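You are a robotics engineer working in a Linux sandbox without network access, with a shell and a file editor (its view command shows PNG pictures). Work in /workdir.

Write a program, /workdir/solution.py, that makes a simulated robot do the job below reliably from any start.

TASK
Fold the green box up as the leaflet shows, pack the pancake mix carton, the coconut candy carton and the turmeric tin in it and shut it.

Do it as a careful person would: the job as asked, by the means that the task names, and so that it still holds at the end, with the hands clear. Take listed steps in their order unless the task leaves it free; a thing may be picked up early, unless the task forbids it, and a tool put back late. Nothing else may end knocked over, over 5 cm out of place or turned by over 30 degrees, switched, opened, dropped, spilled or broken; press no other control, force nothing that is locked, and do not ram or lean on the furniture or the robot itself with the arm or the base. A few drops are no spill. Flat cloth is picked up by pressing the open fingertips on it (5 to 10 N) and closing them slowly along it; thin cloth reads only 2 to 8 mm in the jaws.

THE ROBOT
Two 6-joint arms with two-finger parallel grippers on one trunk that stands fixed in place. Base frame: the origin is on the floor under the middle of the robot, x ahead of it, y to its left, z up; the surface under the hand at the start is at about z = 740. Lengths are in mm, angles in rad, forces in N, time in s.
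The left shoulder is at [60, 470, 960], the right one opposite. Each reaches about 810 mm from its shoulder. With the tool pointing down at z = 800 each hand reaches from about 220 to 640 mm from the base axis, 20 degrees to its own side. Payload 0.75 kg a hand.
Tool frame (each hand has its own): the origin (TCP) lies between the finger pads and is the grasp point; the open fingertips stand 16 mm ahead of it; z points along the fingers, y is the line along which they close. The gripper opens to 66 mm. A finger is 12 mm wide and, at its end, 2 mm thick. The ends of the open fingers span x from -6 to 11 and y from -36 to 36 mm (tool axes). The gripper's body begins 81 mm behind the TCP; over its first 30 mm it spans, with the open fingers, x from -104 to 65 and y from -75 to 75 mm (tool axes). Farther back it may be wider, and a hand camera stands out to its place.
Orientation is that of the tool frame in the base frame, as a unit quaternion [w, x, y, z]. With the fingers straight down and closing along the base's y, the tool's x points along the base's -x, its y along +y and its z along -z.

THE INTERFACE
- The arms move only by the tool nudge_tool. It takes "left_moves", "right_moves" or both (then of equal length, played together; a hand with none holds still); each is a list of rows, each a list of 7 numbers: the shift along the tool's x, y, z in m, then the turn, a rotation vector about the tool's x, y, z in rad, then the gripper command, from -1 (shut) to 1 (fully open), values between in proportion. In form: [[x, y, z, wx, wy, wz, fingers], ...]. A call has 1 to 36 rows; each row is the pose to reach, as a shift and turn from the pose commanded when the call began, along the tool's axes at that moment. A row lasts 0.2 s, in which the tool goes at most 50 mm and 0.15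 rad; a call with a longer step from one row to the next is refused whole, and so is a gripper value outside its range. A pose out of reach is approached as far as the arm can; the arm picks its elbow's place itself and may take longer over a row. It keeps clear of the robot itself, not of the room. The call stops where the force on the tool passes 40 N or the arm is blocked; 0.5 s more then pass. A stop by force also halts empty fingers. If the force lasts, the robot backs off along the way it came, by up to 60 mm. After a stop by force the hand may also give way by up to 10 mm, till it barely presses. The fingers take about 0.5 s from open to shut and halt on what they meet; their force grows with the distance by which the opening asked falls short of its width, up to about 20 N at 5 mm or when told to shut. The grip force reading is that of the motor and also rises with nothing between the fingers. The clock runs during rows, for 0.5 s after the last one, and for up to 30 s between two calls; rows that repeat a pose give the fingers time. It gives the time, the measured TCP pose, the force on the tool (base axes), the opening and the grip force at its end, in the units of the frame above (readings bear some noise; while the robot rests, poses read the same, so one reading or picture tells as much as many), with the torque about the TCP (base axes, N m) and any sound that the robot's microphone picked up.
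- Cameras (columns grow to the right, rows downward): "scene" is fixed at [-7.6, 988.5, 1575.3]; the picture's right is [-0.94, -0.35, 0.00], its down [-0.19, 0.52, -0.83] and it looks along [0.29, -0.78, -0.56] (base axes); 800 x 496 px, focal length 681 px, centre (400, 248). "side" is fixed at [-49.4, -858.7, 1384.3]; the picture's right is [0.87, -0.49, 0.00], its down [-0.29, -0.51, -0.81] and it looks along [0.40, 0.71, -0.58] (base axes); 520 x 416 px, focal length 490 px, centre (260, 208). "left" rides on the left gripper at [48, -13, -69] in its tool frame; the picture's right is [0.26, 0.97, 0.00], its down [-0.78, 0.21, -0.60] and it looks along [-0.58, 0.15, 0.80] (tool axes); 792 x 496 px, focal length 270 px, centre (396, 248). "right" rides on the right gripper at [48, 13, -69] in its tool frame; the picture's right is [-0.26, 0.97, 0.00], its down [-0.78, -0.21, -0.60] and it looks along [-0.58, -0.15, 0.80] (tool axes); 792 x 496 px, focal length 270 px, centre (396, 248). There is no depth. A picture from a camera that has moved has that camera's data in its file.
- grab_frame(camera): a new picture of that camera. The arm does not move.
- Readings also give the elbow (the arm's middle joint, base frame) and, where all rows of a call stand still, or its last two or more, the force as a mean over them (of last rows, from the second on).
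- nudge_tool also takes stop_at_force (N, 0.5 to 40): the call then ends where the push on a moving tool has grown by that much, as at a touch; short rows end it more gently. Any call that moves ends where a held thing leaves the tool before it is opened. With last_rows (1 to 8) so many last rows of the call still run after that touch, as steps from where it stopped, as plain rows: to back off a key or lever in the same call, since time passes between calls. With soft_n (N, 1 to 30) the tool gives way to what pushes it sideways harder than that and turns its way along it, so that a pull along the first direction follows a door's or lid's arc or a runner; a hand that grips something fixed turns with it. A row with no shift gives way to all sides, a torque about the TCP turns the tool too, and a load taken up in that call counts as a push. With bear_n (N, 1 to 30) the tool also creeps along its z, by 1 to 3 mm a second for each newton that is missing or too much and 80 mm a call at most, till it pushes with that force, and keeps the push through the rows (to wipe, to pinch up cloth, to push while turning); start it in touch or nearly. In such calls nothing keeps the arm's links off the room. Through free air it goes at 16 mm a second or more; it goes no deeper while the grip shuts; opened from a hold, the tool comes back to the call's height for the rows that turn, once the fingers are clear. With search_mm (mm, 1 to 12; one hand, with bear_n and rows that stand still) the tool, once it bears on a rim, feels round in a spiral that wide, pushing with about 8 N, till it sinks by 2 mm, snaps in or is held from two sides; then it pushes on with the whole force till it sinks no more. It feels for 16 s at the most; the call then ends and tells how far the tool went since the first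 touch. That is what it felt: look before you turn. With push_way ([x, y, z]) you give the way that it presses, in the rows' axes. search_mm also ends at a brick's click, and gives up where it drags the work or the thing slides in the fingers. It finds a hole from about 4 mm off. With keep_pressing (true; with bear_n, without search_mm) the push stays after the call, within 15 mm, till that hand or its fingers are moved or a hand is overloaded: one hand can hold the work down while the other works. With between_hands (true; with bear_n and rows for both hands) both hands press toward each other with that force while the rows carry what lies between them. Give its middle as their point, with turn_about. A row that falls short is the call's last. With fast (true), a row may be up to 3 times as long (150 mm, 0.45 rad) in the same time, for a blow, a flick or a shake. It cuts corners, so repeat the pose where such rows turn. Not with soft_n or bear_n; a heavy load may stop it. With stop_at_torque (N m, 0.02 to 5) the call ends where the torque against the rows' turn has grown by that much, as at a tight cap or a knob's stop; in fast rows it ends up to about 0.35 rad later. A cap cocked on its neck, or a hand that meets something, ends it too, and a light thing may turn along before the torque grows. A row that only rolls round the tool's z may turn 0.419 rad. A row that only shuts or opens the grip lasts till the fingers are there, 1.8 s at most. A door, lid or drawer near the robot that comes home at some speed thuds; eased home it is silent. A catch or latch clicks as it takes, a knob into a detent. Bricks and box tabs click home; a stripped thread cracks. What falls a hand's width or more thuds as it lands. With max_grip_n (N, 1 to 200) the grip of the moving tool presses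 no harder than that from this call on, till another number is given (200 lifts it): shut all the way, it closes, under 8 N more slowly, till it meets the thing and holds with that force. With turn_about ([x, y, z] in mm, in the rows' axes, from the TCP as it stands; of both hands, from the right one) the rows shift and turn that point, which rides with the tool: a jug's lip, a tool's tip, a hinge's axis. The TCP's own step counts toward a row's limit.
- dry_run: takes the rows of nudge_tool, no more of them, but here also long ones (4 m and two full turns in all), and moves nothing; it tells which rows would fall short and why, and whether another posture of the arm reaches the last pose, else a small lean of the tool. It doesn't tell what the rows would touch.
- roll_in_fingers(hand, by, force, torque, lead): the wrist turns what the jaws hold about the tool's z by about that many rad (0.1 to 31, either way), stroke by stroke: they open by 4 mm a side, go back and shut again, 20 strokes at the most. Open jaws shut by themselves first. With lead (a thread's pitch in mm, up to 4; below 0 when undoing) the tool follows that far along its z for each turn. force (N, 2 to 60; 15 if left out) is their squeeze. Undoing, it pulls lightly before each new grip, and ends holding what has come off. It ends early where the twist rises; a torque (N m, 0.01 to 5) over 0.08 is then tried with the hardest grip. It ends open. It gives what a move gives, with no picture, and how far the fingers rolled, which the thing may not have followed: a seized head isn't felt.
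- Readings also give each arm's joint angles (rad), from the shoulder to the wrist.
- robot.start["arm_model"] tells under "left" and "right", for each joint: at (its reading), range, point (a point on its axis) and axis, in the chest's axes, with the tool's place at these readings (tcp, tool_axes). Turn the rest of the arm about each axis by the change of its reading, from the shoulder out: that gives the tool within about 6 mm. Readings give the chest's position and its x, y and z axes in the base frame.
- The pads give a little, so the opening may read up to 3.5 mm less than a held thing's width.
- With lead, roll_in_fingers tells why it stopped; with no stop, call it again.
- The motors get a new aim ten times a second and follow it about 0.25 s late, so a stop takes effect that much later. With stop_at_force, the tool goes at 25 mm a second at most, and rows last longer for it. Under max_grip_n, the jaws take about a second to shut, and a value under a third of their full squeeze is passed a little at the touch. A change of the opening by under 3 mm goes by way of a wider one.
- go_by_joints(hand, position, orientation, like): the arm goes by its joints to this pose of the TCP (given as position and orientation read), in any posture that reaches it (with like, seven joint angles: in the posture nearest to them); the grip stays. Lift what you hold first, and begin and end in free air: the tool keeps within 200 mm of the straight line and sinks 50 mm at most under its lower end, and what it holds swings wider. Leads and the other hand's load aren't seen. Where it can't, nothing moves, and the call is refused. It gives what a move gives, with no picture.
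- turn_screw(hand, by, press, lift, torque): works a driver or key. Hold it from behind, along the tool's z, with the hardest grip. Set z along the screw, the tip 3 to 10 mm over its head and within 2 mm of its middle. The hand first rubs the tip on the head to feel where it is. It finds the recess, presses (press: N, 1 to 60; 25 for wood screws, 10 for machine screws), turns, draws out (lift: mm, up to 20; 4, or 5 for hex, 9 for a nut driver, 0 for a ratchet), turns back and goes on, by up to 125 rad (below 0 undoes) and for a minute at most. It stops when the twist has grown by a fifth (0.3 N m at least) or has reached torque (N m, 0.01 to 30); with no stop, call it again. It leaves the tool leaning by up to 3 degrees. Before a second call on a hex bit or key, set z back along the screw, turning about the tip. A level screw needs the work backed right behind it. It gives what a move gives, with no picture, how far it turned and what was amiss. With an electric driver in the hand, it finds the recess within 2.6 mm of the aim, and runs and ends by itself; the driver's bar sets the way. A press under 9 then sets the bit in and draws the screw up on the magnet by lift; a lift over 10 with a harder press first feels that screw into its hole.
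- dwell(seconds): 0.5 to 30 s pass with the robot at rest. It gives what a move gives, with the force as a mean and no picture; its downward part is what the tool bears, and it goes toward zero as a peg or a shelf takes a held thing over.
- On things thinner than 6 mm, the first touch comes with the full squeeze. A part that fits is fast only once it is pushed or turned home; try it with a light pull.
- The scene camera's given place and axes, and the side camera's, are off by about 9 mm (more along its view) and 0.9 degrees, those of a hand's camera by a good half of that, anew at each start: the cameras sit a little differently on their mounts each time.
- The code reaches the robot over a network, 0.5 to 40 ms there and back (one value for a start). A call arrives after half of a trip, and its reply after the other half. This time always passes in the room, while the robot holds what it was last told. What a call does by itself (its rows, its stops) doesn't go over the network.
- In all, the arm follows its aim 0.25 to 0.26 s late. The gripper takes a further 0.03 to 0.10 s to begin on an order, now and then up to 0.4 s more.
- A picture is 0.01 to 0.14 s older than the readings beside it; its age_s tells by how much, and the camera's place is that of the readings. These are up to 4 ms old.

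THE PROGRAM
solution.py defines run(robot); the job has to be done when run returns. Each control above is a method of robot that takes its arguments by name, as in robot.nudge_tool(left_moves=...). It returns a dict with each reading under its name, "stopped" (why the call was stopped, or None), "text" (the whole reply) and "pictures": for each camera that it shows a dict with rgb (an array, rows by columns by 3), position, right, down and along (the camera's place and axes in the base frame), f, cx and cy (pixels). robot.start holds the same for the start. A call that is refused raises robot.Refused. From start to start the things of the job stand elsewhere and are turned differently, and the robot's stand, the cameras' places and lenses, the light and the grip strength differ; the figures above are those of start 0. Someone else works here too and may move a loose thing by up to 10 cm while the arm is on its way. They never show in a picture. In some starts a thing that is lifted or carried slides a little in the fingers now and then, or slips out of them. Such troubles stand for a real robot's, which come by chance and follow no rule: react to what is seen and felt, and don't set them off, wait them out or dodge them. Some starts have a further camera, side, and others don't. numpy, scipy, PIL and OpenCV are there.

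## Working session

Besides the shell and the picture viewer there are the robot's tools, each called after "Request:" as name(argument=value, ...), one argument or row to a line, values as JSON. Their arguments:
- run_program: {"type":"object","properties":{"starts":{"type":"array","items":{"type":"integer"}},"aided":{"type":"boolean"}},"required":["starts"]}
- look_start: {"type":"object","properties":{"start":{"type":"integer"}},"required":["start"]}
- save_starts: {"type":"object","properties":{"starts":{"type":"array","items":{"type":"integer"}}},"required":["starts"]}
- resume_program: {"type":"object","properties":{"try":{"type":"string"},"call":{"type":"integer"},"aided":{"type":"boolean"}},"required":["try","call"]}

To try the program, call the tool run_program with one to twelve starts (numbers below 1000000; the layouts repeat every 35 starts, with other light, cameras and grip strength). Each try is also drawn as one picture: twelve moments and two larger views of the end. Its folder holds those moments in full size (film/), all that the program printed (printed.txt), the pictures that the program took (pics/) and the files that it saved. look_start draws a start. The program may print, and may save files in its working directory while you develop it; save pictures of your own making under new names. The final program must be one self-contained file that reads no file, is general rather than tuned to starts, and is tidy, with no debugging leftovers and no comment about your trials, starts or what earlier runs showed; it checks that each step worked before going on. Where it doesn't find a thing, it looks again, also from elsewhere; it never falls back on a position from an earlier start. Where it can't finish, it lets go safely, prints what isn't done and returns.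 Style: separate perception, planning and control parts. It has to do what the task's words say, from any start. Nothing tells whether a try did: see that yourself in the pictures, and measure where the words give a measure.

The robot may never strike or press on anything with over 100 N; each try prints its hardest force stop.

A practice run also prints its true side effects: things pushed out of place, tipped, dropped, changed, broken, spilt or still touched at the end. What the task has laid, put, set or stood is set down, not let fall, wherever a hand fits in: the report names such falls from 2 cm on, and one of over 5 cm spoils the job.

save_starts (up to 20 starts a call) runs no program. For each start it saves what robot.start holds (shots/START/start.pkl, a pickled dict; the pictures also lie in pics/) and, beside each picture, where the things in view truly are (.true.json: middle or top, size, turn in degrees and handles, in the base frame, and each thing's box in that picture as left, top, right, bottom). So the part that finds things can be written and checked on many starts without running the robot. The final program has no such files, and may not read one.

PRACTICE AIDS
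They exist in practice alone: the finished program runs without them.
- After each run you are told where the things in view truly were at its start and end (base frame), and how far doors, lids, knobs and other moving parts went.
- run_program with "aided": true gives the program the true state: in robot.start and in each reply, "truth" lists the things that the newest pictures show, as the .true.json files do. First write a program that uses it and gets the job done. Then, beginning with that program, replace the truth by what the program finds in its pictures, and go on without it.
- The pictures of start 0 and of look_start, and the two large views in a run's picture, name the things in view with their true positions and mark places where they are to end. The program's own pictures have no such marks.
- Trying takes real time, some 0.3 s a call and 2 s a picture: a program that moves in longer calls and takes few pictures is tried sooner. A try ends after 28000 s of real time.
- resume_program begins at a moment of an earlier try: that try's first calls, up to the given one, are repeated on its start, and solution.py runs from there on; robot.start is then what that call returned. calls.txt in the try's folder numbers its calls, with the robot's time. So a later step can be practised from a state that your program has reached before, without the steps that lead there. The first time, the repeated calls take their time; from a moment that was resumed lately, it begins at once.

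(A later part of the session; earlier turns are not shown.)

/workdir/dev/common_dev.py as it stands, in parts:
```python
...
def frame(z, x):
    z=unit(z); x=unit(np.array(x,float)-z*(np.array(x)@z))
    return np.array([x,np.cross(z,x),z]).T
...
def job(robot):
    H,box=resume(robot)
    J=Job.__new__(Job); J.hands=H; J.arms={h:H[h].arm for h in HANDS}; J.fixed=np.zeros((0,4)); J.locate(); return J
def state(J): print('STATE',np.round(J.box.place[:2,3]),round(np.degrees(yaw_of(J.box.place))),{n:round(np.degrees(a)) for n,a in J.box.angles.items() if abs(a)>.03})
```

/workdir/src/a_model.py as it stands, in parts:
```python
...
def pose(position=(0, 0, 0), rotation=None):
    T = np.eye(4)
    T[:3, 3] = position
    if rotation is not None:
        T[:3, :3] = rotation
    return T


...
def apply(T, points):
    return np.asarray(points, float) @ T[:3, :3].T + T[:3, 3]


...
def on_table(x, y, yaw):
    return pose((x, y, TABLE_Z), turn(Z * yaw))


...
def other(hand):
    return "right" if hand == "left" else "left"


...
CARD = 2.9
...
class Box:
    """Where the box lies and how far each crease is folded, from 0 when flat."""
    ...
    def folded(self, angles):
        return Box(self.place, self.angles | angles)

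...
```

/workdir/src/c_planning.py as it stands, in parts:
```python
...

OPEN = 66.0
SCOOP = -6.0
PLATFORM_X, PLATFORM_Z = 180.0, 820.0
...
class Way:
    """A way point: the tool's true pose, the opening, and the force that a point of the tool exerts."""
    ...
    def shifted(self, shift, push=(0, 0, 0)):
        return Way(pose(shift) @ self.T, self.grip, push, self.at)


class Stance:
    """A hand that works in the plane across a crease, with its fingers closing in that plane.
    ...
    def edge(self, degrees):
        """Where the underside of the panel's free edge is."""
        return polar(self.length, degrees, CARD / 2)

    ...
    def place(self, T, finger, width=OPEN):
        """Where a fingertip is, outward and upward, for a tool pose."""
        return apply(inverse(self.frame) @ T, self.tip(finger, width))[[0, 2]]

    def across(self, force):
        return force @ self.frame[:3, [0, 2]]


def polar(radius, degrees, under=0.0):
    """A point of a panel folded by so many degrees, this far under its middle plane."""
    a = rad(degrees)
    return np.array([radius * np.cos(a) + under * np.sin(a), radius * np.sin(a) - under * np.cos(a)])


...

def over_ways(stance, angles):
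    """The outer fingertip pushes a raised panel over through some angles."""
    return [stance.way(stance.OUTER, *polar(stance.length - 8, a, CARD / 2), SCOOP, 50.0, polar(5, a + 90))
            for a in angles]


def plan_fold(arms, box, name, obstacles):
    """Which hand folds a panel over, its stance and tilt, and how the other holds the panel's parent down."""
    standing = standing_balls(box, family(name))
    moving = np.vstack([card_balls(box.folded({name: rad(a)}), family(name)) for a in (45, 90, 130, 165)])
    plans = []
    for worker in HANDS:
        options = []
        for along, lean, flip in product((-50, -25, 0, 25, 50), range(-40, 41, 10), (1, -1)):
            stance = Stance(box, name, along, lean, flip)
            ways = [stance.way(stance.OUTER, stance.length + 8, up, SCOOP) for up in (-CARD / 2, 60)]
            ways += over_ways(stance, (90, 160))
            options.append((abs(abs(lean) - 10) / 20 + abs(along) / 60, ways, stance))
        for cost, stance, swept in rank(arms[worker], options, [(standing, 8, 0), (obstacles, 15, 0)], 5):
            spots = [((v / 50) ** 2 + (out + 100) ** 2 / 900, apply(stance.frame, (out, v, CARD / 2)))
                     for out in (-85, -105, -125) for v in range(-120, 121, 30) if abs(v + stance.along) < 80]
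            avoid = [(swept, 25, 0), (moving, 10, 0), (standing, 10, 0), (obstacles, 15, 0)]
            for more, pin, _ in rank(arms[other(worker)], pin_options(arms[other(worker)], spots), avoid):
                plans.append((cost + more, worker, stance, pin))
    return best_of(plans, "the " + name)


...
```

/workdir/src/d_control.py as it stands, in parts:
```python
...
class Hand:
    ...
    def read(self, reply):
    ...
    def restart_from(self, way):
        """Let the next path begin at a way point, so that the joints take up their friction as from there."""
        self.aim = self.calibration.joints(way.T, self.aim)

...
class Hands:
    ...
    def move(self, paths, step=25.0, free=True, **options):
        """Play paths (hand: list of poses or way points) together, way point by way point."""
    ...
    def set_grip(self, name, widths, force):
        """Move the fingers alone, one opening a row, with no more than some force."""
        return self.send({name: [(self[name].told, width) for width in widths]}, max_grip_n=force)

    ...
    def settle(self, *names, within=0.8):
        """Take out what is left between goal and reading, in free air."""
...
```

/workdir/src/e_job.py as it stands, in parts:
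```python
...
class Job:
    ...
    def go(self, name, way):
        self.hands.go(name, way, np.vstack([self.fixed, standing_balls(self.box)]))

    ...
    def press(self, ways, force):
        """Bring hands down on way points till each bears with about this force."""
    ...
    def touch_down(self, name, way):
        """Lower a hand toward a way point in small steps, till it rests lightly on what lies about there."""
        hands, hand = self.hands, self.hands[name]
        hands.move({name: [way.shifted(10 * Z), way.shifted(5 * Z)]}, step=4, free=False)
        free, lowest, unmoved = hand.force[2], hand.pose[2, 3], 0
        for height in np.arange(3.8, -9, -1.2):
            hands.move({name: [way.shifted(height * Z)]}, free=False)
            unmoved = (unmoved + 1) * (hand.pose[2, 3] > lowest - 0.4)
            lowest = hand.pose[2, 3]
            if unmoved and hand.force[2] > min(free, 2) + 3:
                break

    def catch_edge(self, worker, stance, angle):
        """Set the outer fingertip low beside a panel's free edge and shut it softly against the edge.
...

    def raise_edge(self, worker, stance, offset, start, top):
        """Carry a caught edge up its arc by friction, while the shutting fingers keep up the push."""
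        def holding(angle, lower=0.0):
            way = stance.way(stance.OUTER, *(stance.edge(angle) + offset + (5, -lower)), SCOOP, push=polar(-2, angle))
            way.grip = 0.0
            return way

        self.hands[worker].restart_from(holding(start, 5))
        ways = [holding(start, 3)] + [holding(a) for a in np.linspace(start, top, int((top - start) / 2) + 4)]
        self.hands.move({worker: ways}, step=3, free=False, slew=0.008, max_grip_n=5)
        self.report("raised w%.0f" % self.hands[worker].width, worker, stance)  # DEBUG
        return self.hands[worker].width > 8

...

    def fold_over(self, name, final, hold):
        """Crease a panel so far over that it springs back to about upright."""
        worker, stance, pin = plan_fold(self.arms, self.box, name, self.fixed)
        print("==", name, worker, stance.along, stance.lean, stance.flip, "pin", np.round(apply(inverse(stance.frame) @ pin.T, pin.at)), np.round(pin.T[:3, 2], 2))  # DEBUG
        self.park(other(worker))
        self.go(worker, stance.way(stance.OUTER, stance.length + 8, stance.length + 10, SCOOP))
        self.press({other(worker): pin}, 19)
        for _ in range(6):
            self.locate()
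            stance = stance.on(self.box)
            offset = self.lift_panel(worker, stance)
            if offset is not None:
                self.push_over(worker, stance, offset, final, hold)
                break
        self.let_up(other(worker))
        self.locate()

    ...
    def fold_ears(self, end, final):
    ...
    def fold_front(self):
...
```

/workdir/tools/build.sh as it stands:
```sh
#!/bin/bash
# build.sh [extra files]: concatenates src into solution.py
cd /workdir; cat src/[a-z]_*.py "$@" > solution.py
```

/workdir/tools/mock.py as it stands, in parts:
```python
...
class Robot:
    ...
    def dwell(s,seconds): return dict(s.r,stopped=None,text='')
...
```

```bash
cd /workdir
python3 - <<'E'
s=open('/workdir/src/c_planning.py').read()
s=s.replace('''*polar(stance.length - 8, a, CARD / 2), SCOOP, 50.0, polar(5, a + 90))''','''*polar(stance.length - 8, a, CARD / 2), SCOOP, AJAR, polar(5, a + 90))''')
s=s.replace("OPEN = 66.0\n","OPEN, AJAR = 66.0, 28.0\n")
s=s.replace('''            spots = [((v / 50) ** 2 + (out + 100) ** 2 / 900, apply(stance.frame, (out, v, CARD / 2)))
                     for out in (-85, -105, -125) for v in range(-120, 121, 30) if abs(v + stance.along) < 80]
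            avoid = [(swept, 25, 0),''','''            spots = [((v / 12) ** 2 + (out + 95) ** 2 / 400, apply(stance.frame, (out, v, CARD / 2)))
                     for out in (-90, -105, -120) for v in (-15, 0, 15)]
            avoid = [(swept, 16, 0),''')
s=s.replace("product((-50, -25, 0, 25, 50), range(-40, 41, 10), (1, -1))","product((-40, 0, 40), range(-40, 41, 10), (1, -1))")
s=s.replace("[(standing, 8, 0), (obstacles, 15, 0)], 5):","[(standing, 8, 0), (obstacles, 15, 0)], 8):")
open('/workdir/src/c_planning.py','w').write(s)
s=open('/workdir/src/e_job.py').read()
s=s.replace('''            if unmoved and hand.force[2] > min(free, 2) + 3:''','''            print("%.1f %.1f %.0f |" % (height, lowest - way.T[2, 3], hand.force[2]), end=" ")  # DEBUG
            if unmoved and hand.force[2] > free + 6 - 1.5 * unmoved:''')
i=s.index('    def raise_edge'); j=s.index('    def fold_over')
s=s[:i]+'''    def nudge_edge(self, worker, stance, offset):
        """Raise a caught edge by the little that its crease's friction keeps up, and let it go."""
        hands, hand = self.hands, self.hands[worker]
        hand.restart_from(holding_way(stance, 0, offset - (0, 7)))
        up = -4.0
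        for _ in range(18):
            hands.move({worker: [holding_way(stance, 0, offset + (0, up))]}, step=1.0, free=False, slew=0.012)
            if stance.place(hand.pose, stance.OUTER, hand.width)[1] > stance.edge(0)[1] + offset[1] + 1.3:
                break
            up += 0.7 + 0.35 * np.clip(hand.force[2], 0, 6)
        self.report("nudged", worker, stance)  # DEBUG
        hands.set_grip(worker, [OPEN] * 2, 200)

    def raise_edge(self, worker, stance, offset, start, top):
        """Carry a caught edge up its arc by friction, while the shutting fingers keep up the push."""
        self.hands[worker].restart_from(holding_way(stance, start, offset - (0, 5)))
        ways = [holding_way(stance, start, offset - (0, 3))]
        ways += [holding_way(stance, a, offset) for a in np.linspace(start, top, int((top - start) / 2.3) + 4)]
        self.hands.move({worker: ways}, step=3, free=False, slew=0.008, max_grip_n=5)
        self.report("raised w%.0f" % self.hands[worker].width, worker, stance)  # DEBUG
        return self.hands[worker].width > 8

    def lift_panel(self, worker, stance):
        """Raise a panel past half way up. Gives by how much the fingertip reads off, or None where it fell back.

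        The very tip holds little, so a flat panel is first nudged up and then taken lower.
        """
        hands, angle = self.hands, self.angle(stance.name)
        hands.move({worker: [stance.way(stance.OUTER, *(stance.edge(angle) + (9, 9)), SCOOP)]})
        hands.settle(worker)
        offset = self.catch_edge(worker, stance, angle)
        if offset is not None and angle < 3:
            self.nudge_edge(worker, stance, offset)
            offset, angle = self.catch_edge(worker, stance, 0), 0
        if offset is not None and self.raise_edge(worker, stance, offset, angle, 62):
            return np.array([offset[0], offset[1] + stance.edge(angle)[1] + CARD / 2 if angle < 20 else 0.0])
        hands.set_grip(worker, [OPEN], 200)
        hands.move({worker: [stance.way(stance.OUTER, stance.length + 10, stance.length, SCOOP)]}, step=12, free=False)
        return None

    def push_over(self, worker, stance, offset, final, hold):
        """Fold a raised panel over to some degrees, and hold it there. The fingertip reads off by the offset."""
        hands, hand, finger = self.hands, self.hands[worker], stance.OUTER
        plane, radius = stance.frame[:3, [0, 2]], stance.length - 8

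        def tip():
            return stance.place(hand.pose, finger, hand.width) - offset

        ways = [way.shifted(plane @ offset, way.push) for way in over_ways(stance, np.linspace(75, 132, 6))]
        hands.move({worker: ways}, step=6, free=False, max_grip_n=200)
        self.report("over", worker, stance)  # DEBUG
        aim, goal = polar(radius, 132, CARD / 2), polar(radius, final, CARD / 2)
        aim += (aim - tip()).clip(-5, 5) * (1, 0)
        for _ in range(8):
            miss = tip()[1] - goal[1]
            if miss < 1:
                break
            aim += np.clip(min(0.7 * miss + 1.5, (30 - np.linalg.norm(hand.force)) / 2), 0, 10) * np.array([-0.45, -1])
            hands.move({worker: [stance.way(finger, *(aim + offset), SCOOP, AJAR, (-3, -5))] * 6}, step=3, free=False)
            self.report("down", worker, stance)  # DEBUG
        hands.dwell(hold)
        self.report("held", worker, stance)  # DEBUG
        ways = [stance.way(finger, *polar(radius - 3, a, 6), SCOOP, AJAR) for a in np.linspace(final - 15, 100, 3)]
        ways += [stance.way(finger, 14, up, SCOOP, AJAR) for up in (radius, stance.length + 25)]
        hands.move({worker: ways}, step=12, free=False)
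        self.report("done", worker, stance)  # DEBUG

'''+s[j:]
s=s.replace('''            offset = self.lift_panel(worker, stance)
            if offset is not None:
''','''            pinned = self.hands[other(worker)].pose[:3, 3]
            offset = self.lift_panel(worker, stance)
            if offset is not None:
                offset[0] += stance.across(self.hands[other(worker)].pose[:3, 3] - pinned)[0]
                print("offset", offset, self.hands[other(worker)].pose[:3, 3] - pinned)  # DEBUG
''')
s=s.replace("self.press({other(worker): pin}, 19)","self.press({other(worker): pin}, 21)")
open('/workdir/src/e_job.py','w').write(s)
s=open('/workdir/src/c_planning.py').read()
s=s.replace('''def over_ways''','''def holding_way(stance, angle, offset):
    """The outer finger, told to shut, bears on the free edge of a panel that stands at some degrees."""
    way = stance.way(stance.OUTER, *(stance.edge(angle) + offset + (5, 0)), SCOOP, push=polar(-2, angle))
    return Way(way.T, 0.0, way.push, way.at)


def over_ways''')
open('/workdir/src/c_planning.py','w').write(s)
E
cat > dev/e15.py <<'E'
def run(robot):
    J=job(robot)
    state(J)
    if os.environ.get('MOCK'): Job.catch_edge=lambda *a:np.zeros(2); Job.raise_edge=lambda *a:True;Job.locate=lambda s:None; J.box=Box(on_table(400,0,np.pi))
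    J.fold_over('far side',162,5); state(J)
    if os.environ.get('MOCK'): J.box=J.box.folded({'far side':1.6})
    J.fold_over('near side',162,5); state(J)
    if os.environ.get('MOCK'): J.box=J.box.folded({'near side':1.6,'far side':1.6})
    J.fold_ears('front',154); state(J)
    J.fold_ears('back',160); state(J)
    J.fold_front(); state(J)
E
sed -n '47,62p' runs/037_start12/calls.txt | tr '\n' ';'; tools/build.sh dev/common_dev.py dev/e15.py; N=200 python3 tools/mock.py runs/023_start12 46 | grep -E '==|plan|mock'
```

```text
47 89.0 s grab_frame;48 90.7 s nudge_tool;49 98.3 s nudge_tool;50 101.2 s nudge_tool;51 102.2 s nudge_tool;52 103.5 s nudge_tool;53 107.3 s nudge_tool;54 108.9 s nudge_tool;55 108.9 s grab_frame;56 112.9 s nudge_tool;57 119.5 s nudge_tool;58 122.4 s nudge_tool;59 123.3 s nudge_tool;60 124.7 s nudge_tool;61 124.7 s grab_frame;62 125.9 s nudge_tool;  plan the far side 6.3
== far side left 40 -40 -1 pin [-105.    0.    1.] [ 0.27  0.42 -0.87]
  plan the near side 8.5
== near side left 0 10 1 pin [-105.    0.    1.] [-0.17  0.72 -0.67]
  plan the near front ear 0.0
  plan the far front ear 3.3
  plan holding the box 1.9
  plan the near back ear 0.0
  plan the far back ear 3.3
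  plan holding the box 1.9
  plan the front wall 0.0
  plan holding the box 1.3
== front 0 1 pin [-0. 45.  3.] [ 0.21  0.27 -0.94]
mock time 222 calls 125
```

Request:
resume_program(
  try="runs/037_start12",
  call=54,
  aided=true,
)

```text
start 12: the program crashed; ended at 158 s after 26 calls; force stops 1, the hardest at 40 N; side effects: none; picture: runs/038_start12/film.png
truly, at the start (base frame, mm): green box middle [459.0, 78.0, 741.0], turned -175.0 degrees; pancake mix carton middle [408.0, -432.0, 752.0], turned -172.0 degrees; green box inside top [459.0, 76.0, 743.0], turned -175.0 degrees; coconut candy carton middle [631.0, 349.0, 750.0], turned -27.0 degrees; turmeric tin middle [300.0, 374.0, 751.0], turned -114.0 degrees; green box right back ear middle [353.0, -55.0, 741.0], turned to 0.0 degrees (shut 90.0, open 0.0); green box right lid wing middle [374.0, -176.0, 741.0], turned to 0.0 degrees (shut 90.0, open 0.0); green box back wall middle [470.0, -45.0, 741.0], turned to -0.0 degrees (shut 90.0, open 0.0); green box right front ear middle [330.0, 189.0, 741.0], turned to -0.0 degrees (shut 90.0, open 0.0); green box right side middle [341.0, 67.0, 741.0], turned to 0.0 degrees (shut 90.0, open 0.0); green box lid middle [481.0, -162.0, 741.0], turned to 0.0 degrees (shut 90.0, open 0.0); green box inner wall middle [441.0, 260.0, 741.0], turned to -0.0 degrees (shut 90.0, open 0.0); green box wall top middle [444.0, 230.0, 741.0], turned to -0.0 degrees (shut 90.0, open 0.0); green box front wall middle [447.0, 201.0, 741.0], turned to -0.0 degrees (shut 90.0, open 0.0); green box lid flap middle [492.0, -275.0, 741.0], turned to 0.0 degrees (shut 90.0, open 0.0); green box left back ear middle [588.0, -33.0, 741.0], turned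 to 0.0 degrees (shut 90.0, open 0.0)
truly, at the end (base frame, mm): green box middle [394.0, 3.0, 742.0], turned -177.0 degrees; pancake mix carton middle [408.0, -432.0, 752.0], turned -172.0 degrees; green box inside top [394.0, 1.0, 743.0], turned -177.0 degrees; coconut candy carton middle [631.0, 349.0, 750.0], turned -27.0 degrees; turmeric tin middle [300.0, 374.0, 751.0], turned -114.0 degrees; green box left side middle [512.0, 10.0, 742.0], turned to -0.0 degrees (shut 90.0, open 0.0); green box left front ear middle [504.0, 132.0, 742.0], turned to 0.2 degrees (shut 90.0, open 0.0); green box front wall middle [387.0, 126.0, 742.0], turned to 0.1 degrees (shut 90.0, open 0.0); green box right side middle [276.0, -4.0, 742.0], turned to 0.1 degrees (shut 90.0, open 0.0); green box wall top middle [385.0, 156.0, 742.0], turned to 0.6 degrees (shut 90.0, open 0.0); green box right front ear middle [269.0, 118.0, 742.0], turned to 0.2 degrees (shut 90.0, open 0.0); green box inner wall middle [383.0, 185.0, 742.0], turned to -0.0 degrees (shut 90.0, open 0.0); green box back wall middle [401.0, -120.0, 741.0], turned to -0.0 degrees (shut 90.0, open 0.0); green box left back ear middle [519.0, -112.0, 742.0], turned to 0.0 degrees (shut 90.0, open 0.0); green box right back ear middle [283.0, -126.0, 742.0], turned to 0.0 degrees (shut 90.0, open 0.0); leaflet middle [771.0, 62.0, 873.0], turned -83.0 degrees
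truly, parts that move: green box right back ear turns from 90 (shut) to 0 (open) degrees: 0 at the start, 0 to 0 on the way, 0 at the end; green box right lid wing turns from 90 (shut) to 0 (open) degrees: 0 at the start, 0 to 0.2 on the way, 0.2 at the end; green box back wall turns from 90 (shut) to 0 (open) degrees: -0 at the start, -0 to 0.1 on the way, -0 at the end; green box right front ear turns from 90 (shut) to 0 (open) degrees: -0 at the start, -0 to 0.2 on the way, 0.2 at the end; green box right side turns from 90 (shut) to 0 (open) degrees: 0 at the start, 0 to 0.1 on the way, 0.1 at the end; green box lid turns from 90 (shut) to 0 (open) degrees: 0 at the start, 0 to 0.1 on the way, 0 at the end; green box inner wall turns from 90 (shut) to 0 (open) degrees: -0 at the start, -0 to -0 on the way, -0 at the end; green box wall top turns from 90 (shut) to 0 (open) degrees: -0 at the start, -0 to 0.7 on the way, 0.6 at the end
resumed at 108.90_395.9_-166.2.pkl off 0.30
STATE [401.   1.] -179 {}
  plan the far side 6.0
== far side left 40 -40 -1 pin [-105.   -0.    1.] [ 0.27  0.42 -0.87]
press {'right': (array([ 0.7,  0.4, 18.5]), np.float64(16.8))}
3.8 3.1 2 | 2.6 3.0 3 | 1.4 3.0 5 | edge w33 tip [53.3  2.9] r,u 53.3 2.2 F [7. 1.] ang 0.8 [-2.  1.]
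nudged tip [53.2  4.3] r,u 53.3 1.8 F [13. -2.] ang 2.7 [-4.  4.]
3.8 3.1 1 | 2.6 3.0 2 | 1.4 3.0 3 | 0.2 2.9 5 | edge w28 tip [52.5  2.3] r,u 52.6 1.1 F [1. 2.] ang 1.3 [-4.  5.]
stopped: stopped in row 4 (right hand): the force on the tool passed its limit at 40 N (the readings are from after the stop); the commanded pose is now the measured one []
Traceback (most recent call last):
  File "solution.py", line 1317, in run
    J.fold_over('far side',162,5); state(J)
    ~~~~~~~~~~~^^^^^^^^^^^^^^^^^^
  File "solution.py", line 1134, in fold_over
    offset = self.lift_panel(worker, stance)
  File "solution.py", line 1090, in lift_panel
    if offset is not None and self.raise_edge(worker, stance, offset, angle, 62):
                              ~~~~~~~~~~~~~~~^^^^^^^^^^^^^^^^^^^^^^^^^^^^^^^^^^^
  File "solution.py", line 1074, in raise_edge
    self.hands.move({worker: ways}, step=3, free=False, slew=0.008, max_grip_n=5)
    ~~~~~~~~~~~~~~~^^^^^^^^^^^^^^^^^^^^^^^^^^^^^^^^^^^^^^^^^^^^^^^^^^^^^^^^^^^^^^
  File "solution.py", line 859, in move
    return self.play(rows, free, **options)
           ~~~~~~~~~^^^^^^^^^^^^^^^^^^^^^^^
  File "solution.py", line 899, in play
    reply = self.send(orders, **options)
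  File "solution.py", line 1272, in _saving_send
    return _save(self,_send(self,*a,**k))
                      ~~~~~^^^^^^^^^^^^^
  File "solution.py", line 932, in send
    raise Stopped(reply["stopped"] or "a pose was out of reach")
<run_path>.Stopped: stopped in row 4 (right hand): the force on the tool passed its limit at 40 N (the readings are from after the stop); the commanded pose is now the measured one
```

```bash
cd /workdir; head -45 $(ls -d runs/* | tail -1)/printed.txt | cut -c1-220
```

```text
resumed at 108.90_395.9_-166.2.pkl off 0.30
STATE [401.   1.] -179 {}
  plan the far side 6.0
== far side left 40 -40 -1 pin [-105.   -0.    1.] [ 0.27  0.42 -0.87]
press {'right': (array([ 0.7,  0.4, 18.5]), np.float64(16.8))}
3.8 3.1 2 | 2.6 3.0 3 | 1.4 3.0 5 | edge w33 tip [53.3  2.9] r,u 53.3 2.2 F [7. 1.] ang 0.8 [-2.  1.]
nudged tip [53.2  4.3] r,u 53.3 1.8 F [13. -2.] ang 2.7 [-4.  4.]
3.8 3.1 1 | 2.6 3.0 2 | 1.4 3.0 3 | 0.2 2.9 5 | edge w28 tip [52.5  2.3] r,u 52.6 1.1 F [1. 2.] ang 1.3 [-4.  5.]
stopped: stopped in row 4 (right hand): the force on the tool passed its limit at 40 N (the readings are from after the stop); the commanded pose is now the measured one []
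Traceback (most recent call last):
  File "solution.py", line 1317, in run
    J.fold_over('far side',162,5); state(J)
    ~~~~~~~~~~~^^^^^^^^^^^^^^^^^^
  File "solution.py", line 1134, in fold_over
    offset = self.lift_panel(worker, stance)
  File "solution.py", line 1090, in lift_panel
    if offset is not None and self.raise_edge(worker, stance, offset, angle, 62):
                              ~~~~~~~~~~~~~~~^^^^^^^^^^^^^^^^^^^^^^^^^^^^^^^^^^^
  File "solution.py", line 1074, in raise_edge
    self.hands.move({worker: ways}, step=3, free=False, slew=0.008, max_grip_n=5)
    ~~~~~~~~~~~~~~~^^^^^^^^^^^^^^^^^^^^^^^^^^^^^^^^^^^^^^^^^^^^^^^^^^^^^^^^^^^^^^
  File "solution.py", line 859, in move
    return self.play(rows, free, **options)
           ~~~~~~~~~^^^^^^^^^^^^^^^^^^^^^^^
  File "solution.py", line 899, in play
    reply = self.send(orders, **options)
  File "solution.py", line 1272, in _saving_send
    return _save(self,_send(self,*a,**k))
                      ~~~~~^^^^^^^^^^^^^
  File "solution.py", line 932, in send
    raise Stopped(reply["stopped"] or "a pose was out of reach")
<run_path>.Stopped: stopped in row 4 (right hand): the force on the tool passed its limit at 40 N (the readings are from after the stop); the commanded pose is now the measured one
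```

```bash
cd /workdir; cat > tools/trace.py <<'E'
"""trace.py run first last: readings of saved states"""
import sys,glob,os,pickle,numpy as np
sys.path.insert(0,'/workdir')
run=sys.argv[1]; a,b=int(sys.argv[2]),int(sys.argv[3])
t1=os.path.getmtime(run+'/calls.txt')
F=glob.glob('/workdir/tmp/st/*.pkl')
for l in open(run+'/calls.txt'):
    n,t,_,k=l.split()[:4]
    if not a<=int(n)<=b or k!='nudge_tool': continue
    fs=[f for f in F if abs(float(os.path.basename(f).split('_')[0])-float(t))<.06 and os.path.getmtime(f)<t1+5]
    if not fs: continue
    d=pickle.load(open(max(fs,key=os.path.getmtime),'rb')); r=d['reply']
    print(n,*[f"| {h[0]} {np.round(r[h+'_position'],1)} F {np.round(r[h+'_wrist_force']).astype(int)} w{r[h+'_grip_width']:.0f} g{r[h+'_gripper_force']:.0f} lag {np.round((d[h]['told']-d[h]['q'])*1000).astype(int)}" for h in ('left','right')])
E
python3 tools/trace.py runs/038_start12 56 80
```

```text
(no output)
```

```bash
cd /workdir; sed -n '54,82p' runs/038_start12/calls.txt | tr '\n' ';'; ls -lt tmp/st | head -8; ls -l runs/038_start12/
```

```text
54 108.9 s nudge_tool;55 108.9 s grab_frame;56 112.0 s nudge_tool;57 119.0 s nudge_tool;58 124.7 s nudge_tool;59 125.8 s nudge_tool;60 127.1 s nudge_tool;61 127.9 s nudge_tool;62 127.9 s grab_frame;63 129.2 s nudge_tool;64 129.9 s nudge_tool;65 130.6 s nudge_tool;66 131.4 s nudge_tool;67 132.7 s nudge_tool;68 133.4 s nudge_tool;69 134.2 s nudge_tool;70 134.9 s nudge_tool;71 141.9 s nudge_tool;72 143.2 s nudge_tool;73 145.3 s nudge_tool;74 146.8 s nudge_tool;75 147.6 s nudge_tool;76 148.3 s nudge_tool;77 149.0 s nudge_tool;78 149.8 s nudge_tool;79 156.7 s nudge_tool;80 158.1 s nudge_tool;total 9636
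-rw-r--r-- 1 agent agent 6825 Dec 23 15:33 156.70_528.3_46.9.pkl
-rw-r--r-- 1 agent agent 6659 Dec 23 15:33 149.80_522.4_46.8.pkl
-rw-r--r-- 1 agent agent 6660 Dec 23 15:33 149.00_522.3_46.8.pkl
-rw-r--r-- 1 agent agent 6660 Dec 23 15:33 148.30_522.0_46.8.pkl
-rw-r--r-- 1 agent agent 6660 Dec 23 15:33 147.60_521.9_46.8.pkl
-rw-r--r-- 1 agent agent 6659 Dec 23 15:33 146.80_521.2_46.8.pkl
-rw-r--r-- 1 agent agent 6824 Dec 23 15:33 145.30_528.2_46.8.pkl
total 1460
-rw-r--r-- 1 agent agent    1692 Jan  1  1970 calls.txt
drwxr-xr-x 2 agent agent    4096 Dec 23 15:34 film
-rw-r--r-- 1 agent agent 1405043 Jan  1  1970 film.png
drwxr-xr-x 2 agent agent    4096 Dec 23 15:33 pics
-rw-r--r-- 1 agent agent    2192 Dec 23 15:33 printed.txt
-rw-r--r-- 1 agent agent   65719 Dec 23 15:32 solution.py
```

```bash
cd /workdir; sed -i "s#t1=os.path.getmtime(run+'/calls.txt')#t1=os.path.getmtime(run+'/printed.txt')#" tools/trace.py; python3 tools/trace.py runs/038_start12 60 80; python3 - <<'E'
import pickle
print(pickle.load(open('/workdir/tmp/st/156.70_528.3_46.9.pkl','rb'))['reply']['text'][:900])
E
```

```text
60 | l [522.7  60.2 815.1] F [-1  0  1] w66 g0 lag [ 1 12 -5 15  0 -5] | r [373.3  44.7 759.8] F [ 0 -4 16] w0 g26 lag [ 3 43 15  2  1  4]
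61 | l [522.7  60.3 814.9] F [0 1 1] w66 g0 lag [ 1 11 -4 15  0 -5] | r [373.3  44.7 759.8] F [ 1  0 18] w0 g26 lag [ 3 54 22 -1  5  8]
63 | l [524.4  58.9 762.7] F [-3  0  1] w66 g0 lag [  2   9   0  18 -12  -5] | r [373.3  44.7 759.8] F [ 0  0 19] w0 g26 lag [ 3 54 22 -1  5  8]
64 | l [527.   57.7 766.3] F [ 5 -3 -2] w66 g0 lag [  7 -42   8  17  -5  -5] | r [373.3  44.7 759.7] F [ 1 -1 19] w0 g26 lag [ 3 54 22 -1  5  8]
65 | l [523.7  57.  762.7] F [0 0 1] w66 g0 lag [ 7  8  6 11  8 -2] | r [373.3  44.7 759.7] F [ 0  1 20] w0 g26 lag [ 3 54 22 -1  5  8]
66 | l [522.6  57.5 765.3] F [ 2 -1 -2] w66 g0 lag [  5 -39  -6   7   4   0] | r [373.3  44.7 759.7] F [-1  0 18] w0 g25 lag [ 3 54 22 -1  5  8]
67 | l [520.   56.2 759.7] F [-3  2  1] w66 g0 lag [  2  10  -2  20  -5 -11] | r [373.3  44.7 759.7] F [ 0 -1 20] w0 g26 lag [ 3 54 22 -1  5  8]
68 | l [519.9  56.3 758.4] F [-4  3  2] w66 g0 lag [ 2 10 -1 20 -6 -8] | r [373.3  44.7 759.7] F [ 0  0 19] w0 g26 lag [ 3 54 22 -1  5  8]
69 | l [520.1  56.1 758.3] F [-3  3  3] w66 g0 lag [ 2 12 -2 19 -6 -7] | r [373.3  44.7 759.7] F [ 0 -1 20] w0 g25 lag [ 3 54 22 -1  5  8]
70 | l [520.3  56.  758.2] F [-5  3  5] w66 g0 lag [ 3 14 -3 18 -7 -7] | r [373.3  44.7 759.7] F [ 1  0 20] w0 g26 lag [ 3 54 22 -1  5  8]
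71 | l [528.1  60.4 757.7] F [ 7 -1  1] w33 g3 lag [15  9  2 11  7  0] | r [371.4  45.9 759.7] F [ 0  1 21] w0 g26 lag [-2 54 22  8  5 -3]
72 | l [525.8  63.4 759.4] F [13 -5 -2] w34 g5 lag [ 20 -30  10   8  15   2] | r [369.7  46.7 759.8] F [-2  0 21] w0 g26 lag [-5 55 20  8  7 -3]
73 | l [528.2  64.7 759.9] F [0 0 1] w66 g0 lag [ 22 -27   8  10  21   2] | r [369.4  46.8 759.7] F [-1  2 19] w0 g26 lag [-5 55 20  8  7 -3]
74 | l [521.2  59.3 758.3] F [-4  3  3] w66 g0 lag [ 4  8 -4 15 -9 -2] | r [369.4  46.8 759.7] F [ 0  2 20] w0 g26 lag [-5 55 20  8  7 -3]
75 | l [521.9  58.8 758.5] F [0 0 1] w66 g0 lag [ 3 10 -4 13 -5  2] | r [369.4  46.8 759.7] F [-1  2 20] w0 g26 lag [-5 55 20  8  7 -4]
76 | l [522.   58.8 758.3] F [-2  1  2] w66 g0 lag [ 4 12 -5 12 -6  2] | r [369.4  46.8 759.7] F [ 0  1 20] w0 g26 lag [-5 55 20  8  7 -4]
77 | l [522.3  58.8 758.3] F [-2  3  3] w66 g0 lag [ 4 15 -7 11 -5  2] | r [369.4  46.8 759.7] F [ 0  2 20] w0 g26 lag [-5 55 20  8  7 -4]
78 | l [522.4  58.8 758.2] F [-5  4  5] w66 g0 lag [ 4 17 -7 12 -6  3] | r [369.4  46.8 759.7] F [-1  2 20] w0 g26 lag [-5 55 20  8  7 -4]
79 | l [528.3  60.5 756.8] F [ 1 -1  2] w28 g3 lag [10 10  0  7  7 -1] | r [369.2  46.9 759.8] F [ 0  1 20] w0 g26 lag [-6 55 18  8  8 -4]
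80 | l [536.9 111.5 786.2] F [11 -2 -5] w38 g3 lag [ 19 -37   8  19   8  -8] | r [406.3  47.8 759.2] F [-4  3 23] w0 g23 lag [-17  65  16 -12  19   2]
t: 156.7
left_position: [528.3, 60.5, 756.8]
left_orientation: [0.275, 0.699, -0.624, 0.216]
left_wrist_force: [0.7, -1.2, 2.1]
left_mean force: [0.98, -0.17, 2.23]
left_moment: [-0.1, -0.08, 0.04]
left_grip_width: 27.8
left_gripper_force: 3.4
left_joint angles: [0.529, 1.059, 0.0, 1.023, 0.85, 0.892, 1.714]
left_elbow: [311.0, 322.9, 1055.0]
right_position: [369.2, 46.9, 759.8]
right_orientation: [-0.251, 0.934, -0.241, 0.084]
right_wrist_force: [-0.5, 0.9, 19.8]
right_mean force: [-0.91, 1.42, 19.76]
right_moment: [0.08, -0.05, 0.02]
right_grip_width: 0.0
right_gripper_force: 25.6
right_joint angles: [1.04, 0.841, 0.0, 1.391, -0.065, 0.374, -1.545]
right_elbow: [192.9, -242.9, 1116.0]
left joints allow a turn about the tool's z of: [4.712, -1.222]
chest position: [-0.2, -0.0, 960.0]
chest axes: [[1.0, 0.0, 0.0002], [0.0, 1.0, 0.0], [-0.0002, 0.0, 1.0]]
```

```bash
cd /workdir; ls runs/038_start12/film; python3 - <<'E'
import cv2
im=cv2.imread('/workdir/runs/038_start12/film.png'); print(im.shape)
h=im.shape[0]; cv2.imwrite('/workdir/tmp/v.png',im[int(h*.55):])
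E
```

```text
00_88s.png
01_98s.png
02_104s.png
03_109s.png
04_119s.png
05_126s.png
06_126s.png
07_128s.png
08_135s.png
09_143s.png
10_157s.png
11_158s.png
(1000, 1280, 3)
```

View /workdir/tmp/v.png

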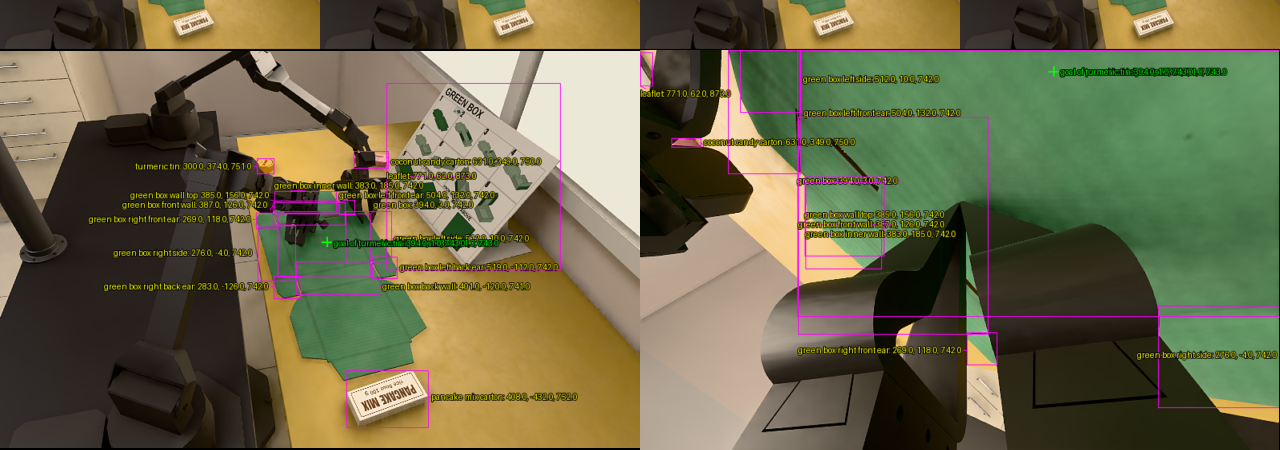

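```bash
cd /workdir; cat > dev/e16.py <<'E'
def run(robot):
    J=job(robot); H=J.hands; w='left'; hand=H[w]
    S=Stance(J.box,'far side',40,-40,-1)
    offset=S.place(hand.pose,1,hand.width)-S.edge(0)
    print(offset)
    hand.restart_from(holding_way(S,0,offset-(0,5)))
    ways=[holding_way(S,0,offset-(0,3))]*3+[holding_way(S,a,offset) for a in np.linspace(0,62,30)]
    for way in ways[:16]:
        try: H.move({w:[way]},step=3,free=False,slew=.008,max_grip_n=5)
        except Stopped: print(H.reply['text'][:1100]); return
        print(np.round(H['right'].force),np.round(H['right'].pose[:3,3],1),np.round((hand.told-hand.q)*1000),end=' ')
        J.report('w%.0f'%hand.width,w,S)
E
tools/build.sh dev/common_dev.py dev/e16.py
```

```text
(no output)
```

Request:
resume_program(
  try="runs/038_start12",
  call=79,
  aided=true,
)

```text
start 12: the program ran to its end; ended at 170 s after 17 calls; force stops 0; side effects: kit box is still touched; picture: runs/039_start12/film.png
truly, at the start (base frame, mm): green box middle [459.0, 78.0, 741.0], turned -175.0 degrees; pancake mix carton middle [408.0, -432.0, 752.0], turned -172.0 degrees; green box inside top [459.0, 76.0, 743.0], turned -175.0 degrees; coconut candy carton middle [631.0, 349.0, 750.0], turned -27.0 degrees; turmeric tin middle [300.0, 374.0, 751.0], turned -114.0 degrees; green box right back ear middle [353.0, -55.0, 741.0], turned to 0.0 degrees (shut 90.0, open 0.0); green box right lid wing middle [374.0, -176.0, 741.0], turned to 0.0 degrees (shut 90.0, open 0.0); green box back wall middle [470.0, -45.0, 741.0], turned to -0.0 degrees (shut 90.0, open 0.0); green box right front ear middle [330.0, 189.0, 741.0], turned to -0.0 degrees (shut 90.0, open 0.0); green box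 right side middle [341.0, 67.0, 741.0], turned to 0.0 degrees (shut 90.0, open 0.0); green box lid middle [481.0, -162.0, 741.0], turned to 0.0 degrees (shut 90.0, open 0.0); green box inner wall middle [441.0, 260.0, 741.0], turned to -0.0 degrees (shut 90.0, open 0.0); green box wall top middle [444.0, 230.0, 741.0], turned to -0.0 degrees (shut 90.0, open 0.0); green box front wall middle [447.0, 201.0, 741.0], turned to -0.0 degrees (shut 90.0, open 0.0); green box lid flap middle [492.0, -275.0, 741.0], turned to 0.0 degrees (shut 90.0, open 0.0); green box left back ear middle [588.0, -33.0, 741.0], turned to 0.0 degrees (shut 90.0, open 0.0)
truly, at the end (base frame, mm): green box middle [395.0, 6.0, 741.0], turned -176.0 degrees; pancake mix carton middle [408.0, -432.0, 752.0], turned -172.0 degrees; green box inside top [395.0, 5.0, 743.0], turned -176.0 degrees; coconut candy carton middle [631.0, 349.0, 750.0], turned -27.0 degrees; turmeric tin middle [300.0, 374.0, 751.0], turned -114.0 degrees; green box left side middle [513.0, 14.0, 741.0], turned to 0.0 degrees (shut 90.0, open 0.0); green box left front ear middle [505.0, 136.0, 742.0], turned to 0.0 degrees (shut 90.0, open 0.0); green box front wall middle [387.0, 129.0, 742.0], turned to 0.0 degrees (shut 90.0, open 0.0); green box right side middle [277.0, -1.0, 742.0], turned to 0.1 degrees (shut 90.0, open 0.0); green box wall top middle [385.0, 159.0, 742.0], turned to 0.7 degrees (shut 90.0, open 0.0); green box right front ear middle [270.0, 121.0, 742.0], turned to 0.2 degrees (shut 90.0, open 0.0); green box inner wall middle [384.0, 188.0, 742.0], turned to -0.0 degrees (shut 90.0, open 0.0); green box back wall middle [403.0, -117.0, 741.0], turned to 0.0 degrees (shut 90.0, open 0.0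); green box left back ear middle [521.0, -109.0, 742.0], turned to 0.0 degrees (shut 90.0, open 0.0); green box right back ear middle [285.0, -124.0, 742.0], turned to 0.0 degrees (shut 90.0, open 0.0); leaflet middle [771.0, 62.0, 873.0], turned -83.0 degrees
truly, parts that move: green box right back ear turns from 90 (shut) to 0 (open) degrees: 0 at the start, 0 to 0 on the way, 0 at the end; green box right lid wing turns from 90 (shut) to 0 (open) degrees: 0 at the start, 0 to 0.2 on the way, 0.2 at the end; green box back wall turns from 90 (shut) to 0 (open) degrees: -0 at the start, -0 to -0 on the way, 0 at the end; green box right front ear turns from 90 (shut) to 0 (open) degrees: -0 at the start, -0 to 0.2 on the way, 0.2 at the end; green box right side turns from 90 (shut) to 0 (open) degrees: 0 at the start, 0 to 0.1 on the way, 0.1 at the end; green box lid turns from 90 (shut) to 0 (open) degrees: 0 at the start, 0 to 0 on the way, -0 at the end; green box inner wall turns from 90 (shut) to 0 (open) degrees: -0 at the start, -0 to -0 on the way, -0 at the end; green box wall top turns from 90 (shut) to 0 (open) degrees: -0 at the start, -0 to 0.7 on the way, 0.7 at the end
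resumed at 156.70_528.2_47.1.pkl off 0.30
[-0.88534326  3.78186048]
[-2. -0. 21.] [375.9  41.  757.8] [14. -1.  3. 11.  4. -4.] w28 tip [52.3  2.3] r,u 52.4 1.1 F [3. 1.] ang 1.3 [0. 0.]
[ 0.  2. 20.] [375.9  41.  757.7] [15. -1.  3.  9.  2. -4.] w25 tip [53.5  2.7] r,u 53.5 1.6 F [5. 2.] ang 1.2 [-1.  0.]
[-1.  2. 19.] [375.9  41.  757.8] [13. -1.  1.  7.  5. -4.] w25 tip [53.6  2.5] r,u 53.6 1.6 F [4. 2.] ang 1.0 [-1.  0.]
[-1.  1. 19.] [375.9  41.  757.8] [ 13. -23.  10.   4.   1.  -2.] w25 tip [53.4  2.6] r,u 53.5 1.6 F [ 8. -1.] ang 1.0 [-1.  0.]
[-2.  1. 21.] [375.7  41.1 757.8] [ 13. -32.  15.   4.   5.  -1.] w25 tip [53.2  2.9] r,u 53.2 1.6 F [13. -2.] ang 1.4 [-1.  0.]
[-3. -0. 20.] [374.7  41.6 757.8] [ 13. -33.  10.   5.   9.   2.] w25 tip [52.6  4.4] r,u 52.8 1.2 F [12. -3.] ang 3.5 [-2.  3.]
[-4.  1. 20.] [374.1  42.1 757.7] [ 14. -37.  12.   7.  10.   5.] w25 tip [53.2  6.7] r,u 53.6 1.1 F [13. -4.] ang 6.0 [-3.  3.]
[-4. -1. 21.] [373.4  42.4 757.7] [ 14. -35.   7.   7.  11.   9.] w25 tip [52.  10.8] r,u 53.1 1.4 F [13. -4.] ang 10.2 [-3.  4.]
[-4.  1. 20.] [372.9  42.8 757.8] [ 15. -37.   6.   8.  13.  11.] w25 tip [52.6 13. ] r,u 54.2 1.2 F [14. -5.] ang 12.6 [-4.  5.]
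[-2.  2. 18.] [372.7  42.8 757.7] [  5. -38.   1.  12.   3.  -0.] w15 tip [38.9 15.1] r,u 38.9 15.1 F [ 2. -2.] ang 0.0 [-4.  5.]
[-2.  3. 18.] [372.7  42.8 757.7] [  5. -36.   2.  12.   2.  -1.] w0 tip [31.  21.1] r,u 31.0 21.1 F [ 4. -2.] ang 0.0 [-4.  5.]
[-2.  2. 19.] [372.7  42.8 757.7] [  4. -41.   7.  13.   2.  -4.] w0 tip [29.7 23.8] r,u 29.7 23.8 F [ 4. -2.] ang 0.0 [-4.  5.]
[-3.  2. 20.] [372.7  42.8 757.7] [  3. -39.   6.  14.   3.  -4.] w0 tip [27.6 24.2] r,u 27.6 24.2 F [ 5. -2.] ang 0.0 [-4.  5.]
[-2.  1. 19.] [372.7  42.8 757.7] [  3. -38.   5.  13.   3.  -1.] w0 tip [26.6 25.2] r,u 26.6 25.2 F [ 5. -2.] ang 0.0 [-4.  5.]
[-2.  2. 20.] [372.7  42.8 757.7] [  3. -37.   0.  12.   5.   3.] w0 tip [25.3 26.4] r,u 25.3 26.4 F [ 4. -2.] ang 0.0 [-4.  5.]
[-3.  2. 20.] [372.7  42.8 757.7] [  3. -34.  -5.  11.   4.   6.] w0 tip [23.9 28.2] r,u 23.9 28.2 F [ 6. -2.] ang 0.0 [-4.  5.]
```

```bash
cd /workdir; for r in 028 029 030; do echo "#### $r"; grep -v '^ ' runs/${r}_start12/printed.txt | cut -c1-100 | head -32; done | head -90
```

```text
#### 028
[-2.   3.7 25. ]
-- 8 4 7 3 10 -6
edge w42 g2.9 tip [53.5  1.5] r,u 53.5 1.5 F [3. 5.] ang 0.0 [-1.  1.]
load w38 g4.1 tip [53.   1.7] r,u 53.0 1.6 F [9. 7.] ang 0.1 [-1.  1.]
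lift w38 g6.1 tip [53.   4.4] r,u 53.2 1.3 F [15. -4.] ang 3.3 [-5.  6.]
9 w38.3 g5.6 tip [52.9  6.6] r,u 53.3 1.4 F [15. -4.] ang 5.6 [-5.  6.]
10 w38.6 g5.8 tip [52.9  7.4] r,u 53.4 1.0 F [17. -3.] ang 6.9 [-5.  6.]
11 w38.6 g5.7 tip [52.6 10.1] r,u 53.5 1.6 F [15. -4.] ang 9.1 [-5.  6.]
12 w38.6 g6.3 tip [52.1 11.7] r,u 53.4 1.4 F [16. -4.] ang 11.2 [-5.  6.]
13 w38.3 g5.7 tip [52.  11.9] r,u 53.4 1.3 F [14. -4.] ang 11.5 [-5.  6.]
14 w37.7 g0.2 tip [51.4 14.6] r,u 52.7 8.8 F [ 8. -1.] ang 6.4 [-5.  6.]
15 w20.9 g0.1 tip [30.6 15. ] r,u 30.6 15.0 F [ 5. -3.] ang 0.0 [-5.  6.]
rest 0.0
-- 8 4 10 5 10 -6
edge w44 g4.9 tip [53.8  1.7] r,u 53.8 1.6 F [8. 5.] ang 0.1 [-1.  0.]
load w38 g8.4 tip [52.7  1.8] r,u 52.7 1.8 F [22.  7.] ang 0.0 [-1.  0.]
lift w36 g7.5 tip [53.   4.1] r,u 53.1 1.3 F [20. -4.] ang 3.0 [-5.  6.]
9 w33.6 g7.6 tip [53.   6.5] r,u 53.4 1.4 F [17. -2.] ang 5.5 [-6.  7.]
10 w31.3 g7.6 tip [52.6  7.8] r,u 53.2 1.4 F [18. -3.] ang 6.9 [-6.  7.]
11 w31.6 g7.6 tip [52.2  9.3] r,u 53.0 1.2 F [18. -3.] ang 8.8 [-6.  7.]
12 w30.7 g7.5 tip [51.5 13.7] r,u 53.3 1.6 F [20. -3.] ang 13.2 [-6.  7.]
13 w27.8 g7.6 tip [50.6 16.3] r,u 53.1 2.0 F [19. -3.] ang 15.7 [-6.  7.]
14 w19.7 g0.0 tip [28.2 16.6] r,u 28.4 16.2 F [ 3. -0.] ang 0.8 [-6.  7.]
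rest 0.9
#### 029
-- 2 24 3
down w0 g24.7 [62.8  1.3] r,u 62.8 1.3 F [-11.   8.  12.] ang 0.0 [0. 0.]
stopped: stopped in row 5 (right hand): the force on the tool passed its limit at 40 N (the readings
edge w24 g0.1 [57.5  2.4] r,u 57.5 2.2 F [-2.  1. -0.] ang 0.2 [-3. -3.]
lift w24 g0.0 [55.2  7.1] r,u 55.2 7.2 F [ 6. -3. -2.] ang -0.1 [-17.  -6.]
13.0 w24 g0.0 [56.7 14.4] r,u 56.7 14.5 F [ 6. -2. -2.] ang -0.1 [-17.  -6.]
16.0 w24 g0.0 [56.6 18.7] r,u 56.6 18.7 F [ 5. -2. -2.] ang -0.1 [-17.  -6.]
rest -0.1
#### 030
-- 7 3 4 2 -6
edge w50 g2.0 tip [54.   1.8] r,u 54.0 1.8 F [4. 7.] ang 0.0 [0. 0.]
lift w46 g5.2 tip [53.4  2. ] r,u 53.4 1.5 F [15. -3.] ang 0.5 [-3.  3.]
rest 0.7
-- 32 3 5 2 -6
edge w52 g1.6 tip [53.   1.6] r,u 53.0 0.9 F [5. 7.] ang 0.7 [-0. -1.]
lift w50 g4.7 tip [52.9  1.8] r,u 52.9 1.0 F [12. -3.] ang 0.8 [-3.  3.]
11.0 w50 g3.9 tip [52.8  4.8] r,u 53.0 0.9 F [11. -4.] ang 4.2 [-3.  3.]
15.0 w50 g4.1 tip [51.6  9.4] r,u 52.4 0.9 F [14. -6.] ang 9.3 [-3.  3.]
19.0 w50 g4.5 tip [52.4 13.2] r,u 54.0 0.6 F [13. -6.] ang 13.5 [-5.  4.]
23.0 w48 g0.0 tip [45.7 20.1] r,u 45.7 19.9 F [ 5. -3.] ang 0.2 [-5.  5.]
rest 0.2
-- 7 3 4 2 -6
edge w50 g2.4 tip [53.7  1.7] r,u 53.7 1.6 F [3. 6.] ang 0.1 [-0. -1.]
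lift w47 g4.9 tip [52.7  3.5] r,u 52.8 1.6 F [13. -3.] ang 2.1 [-1.  2.]
rest 2.2
-- 32 3 5 2 -6
edge w45 g3.6 tip [53.2  1.6] r,u 53.2 -0.4 F [7. 4.] ang 2.2 [-1.  0.]
lift w43 g4.2 tip [52.9  3.4] r,u 53.0 -0.4 F [13. -4.] ang 4.1 [-2.  1.]
11.0 w43 g5.0 tip [52.1  8.2] r,u 52.7 -0.6 F [13. -4.] ang 9.6 [-2.  1.]
15.0 w43 g4.8 tip [52.2 12.2] r,u 53.6 -0.8 F [13. -4.] ang 14.0 [-3.  3.]
19.0 w42 g4.1 tip [51.7 14.3] r,u 53.6 -1.0 F [11. -6.] ang 16.5 [-3.  3.]
23.0 w42 g3.4 tip [49.7 20.4] r,u 53.7 -0.8 F [10. -6.] ang 23.1 [-3.  3.]
27.0 w38 g3.2 tip [46.3 27.8] r,u 54.0 -1.0 F [11. -4.] ang 32.0 [-3.  3.]
31.0 w38 g2.6 tip [44.1 31. ] r,u 53.9 -1.0 F [11. -5.] ang 36.2 [-3.  3.]
rest 12.1
```

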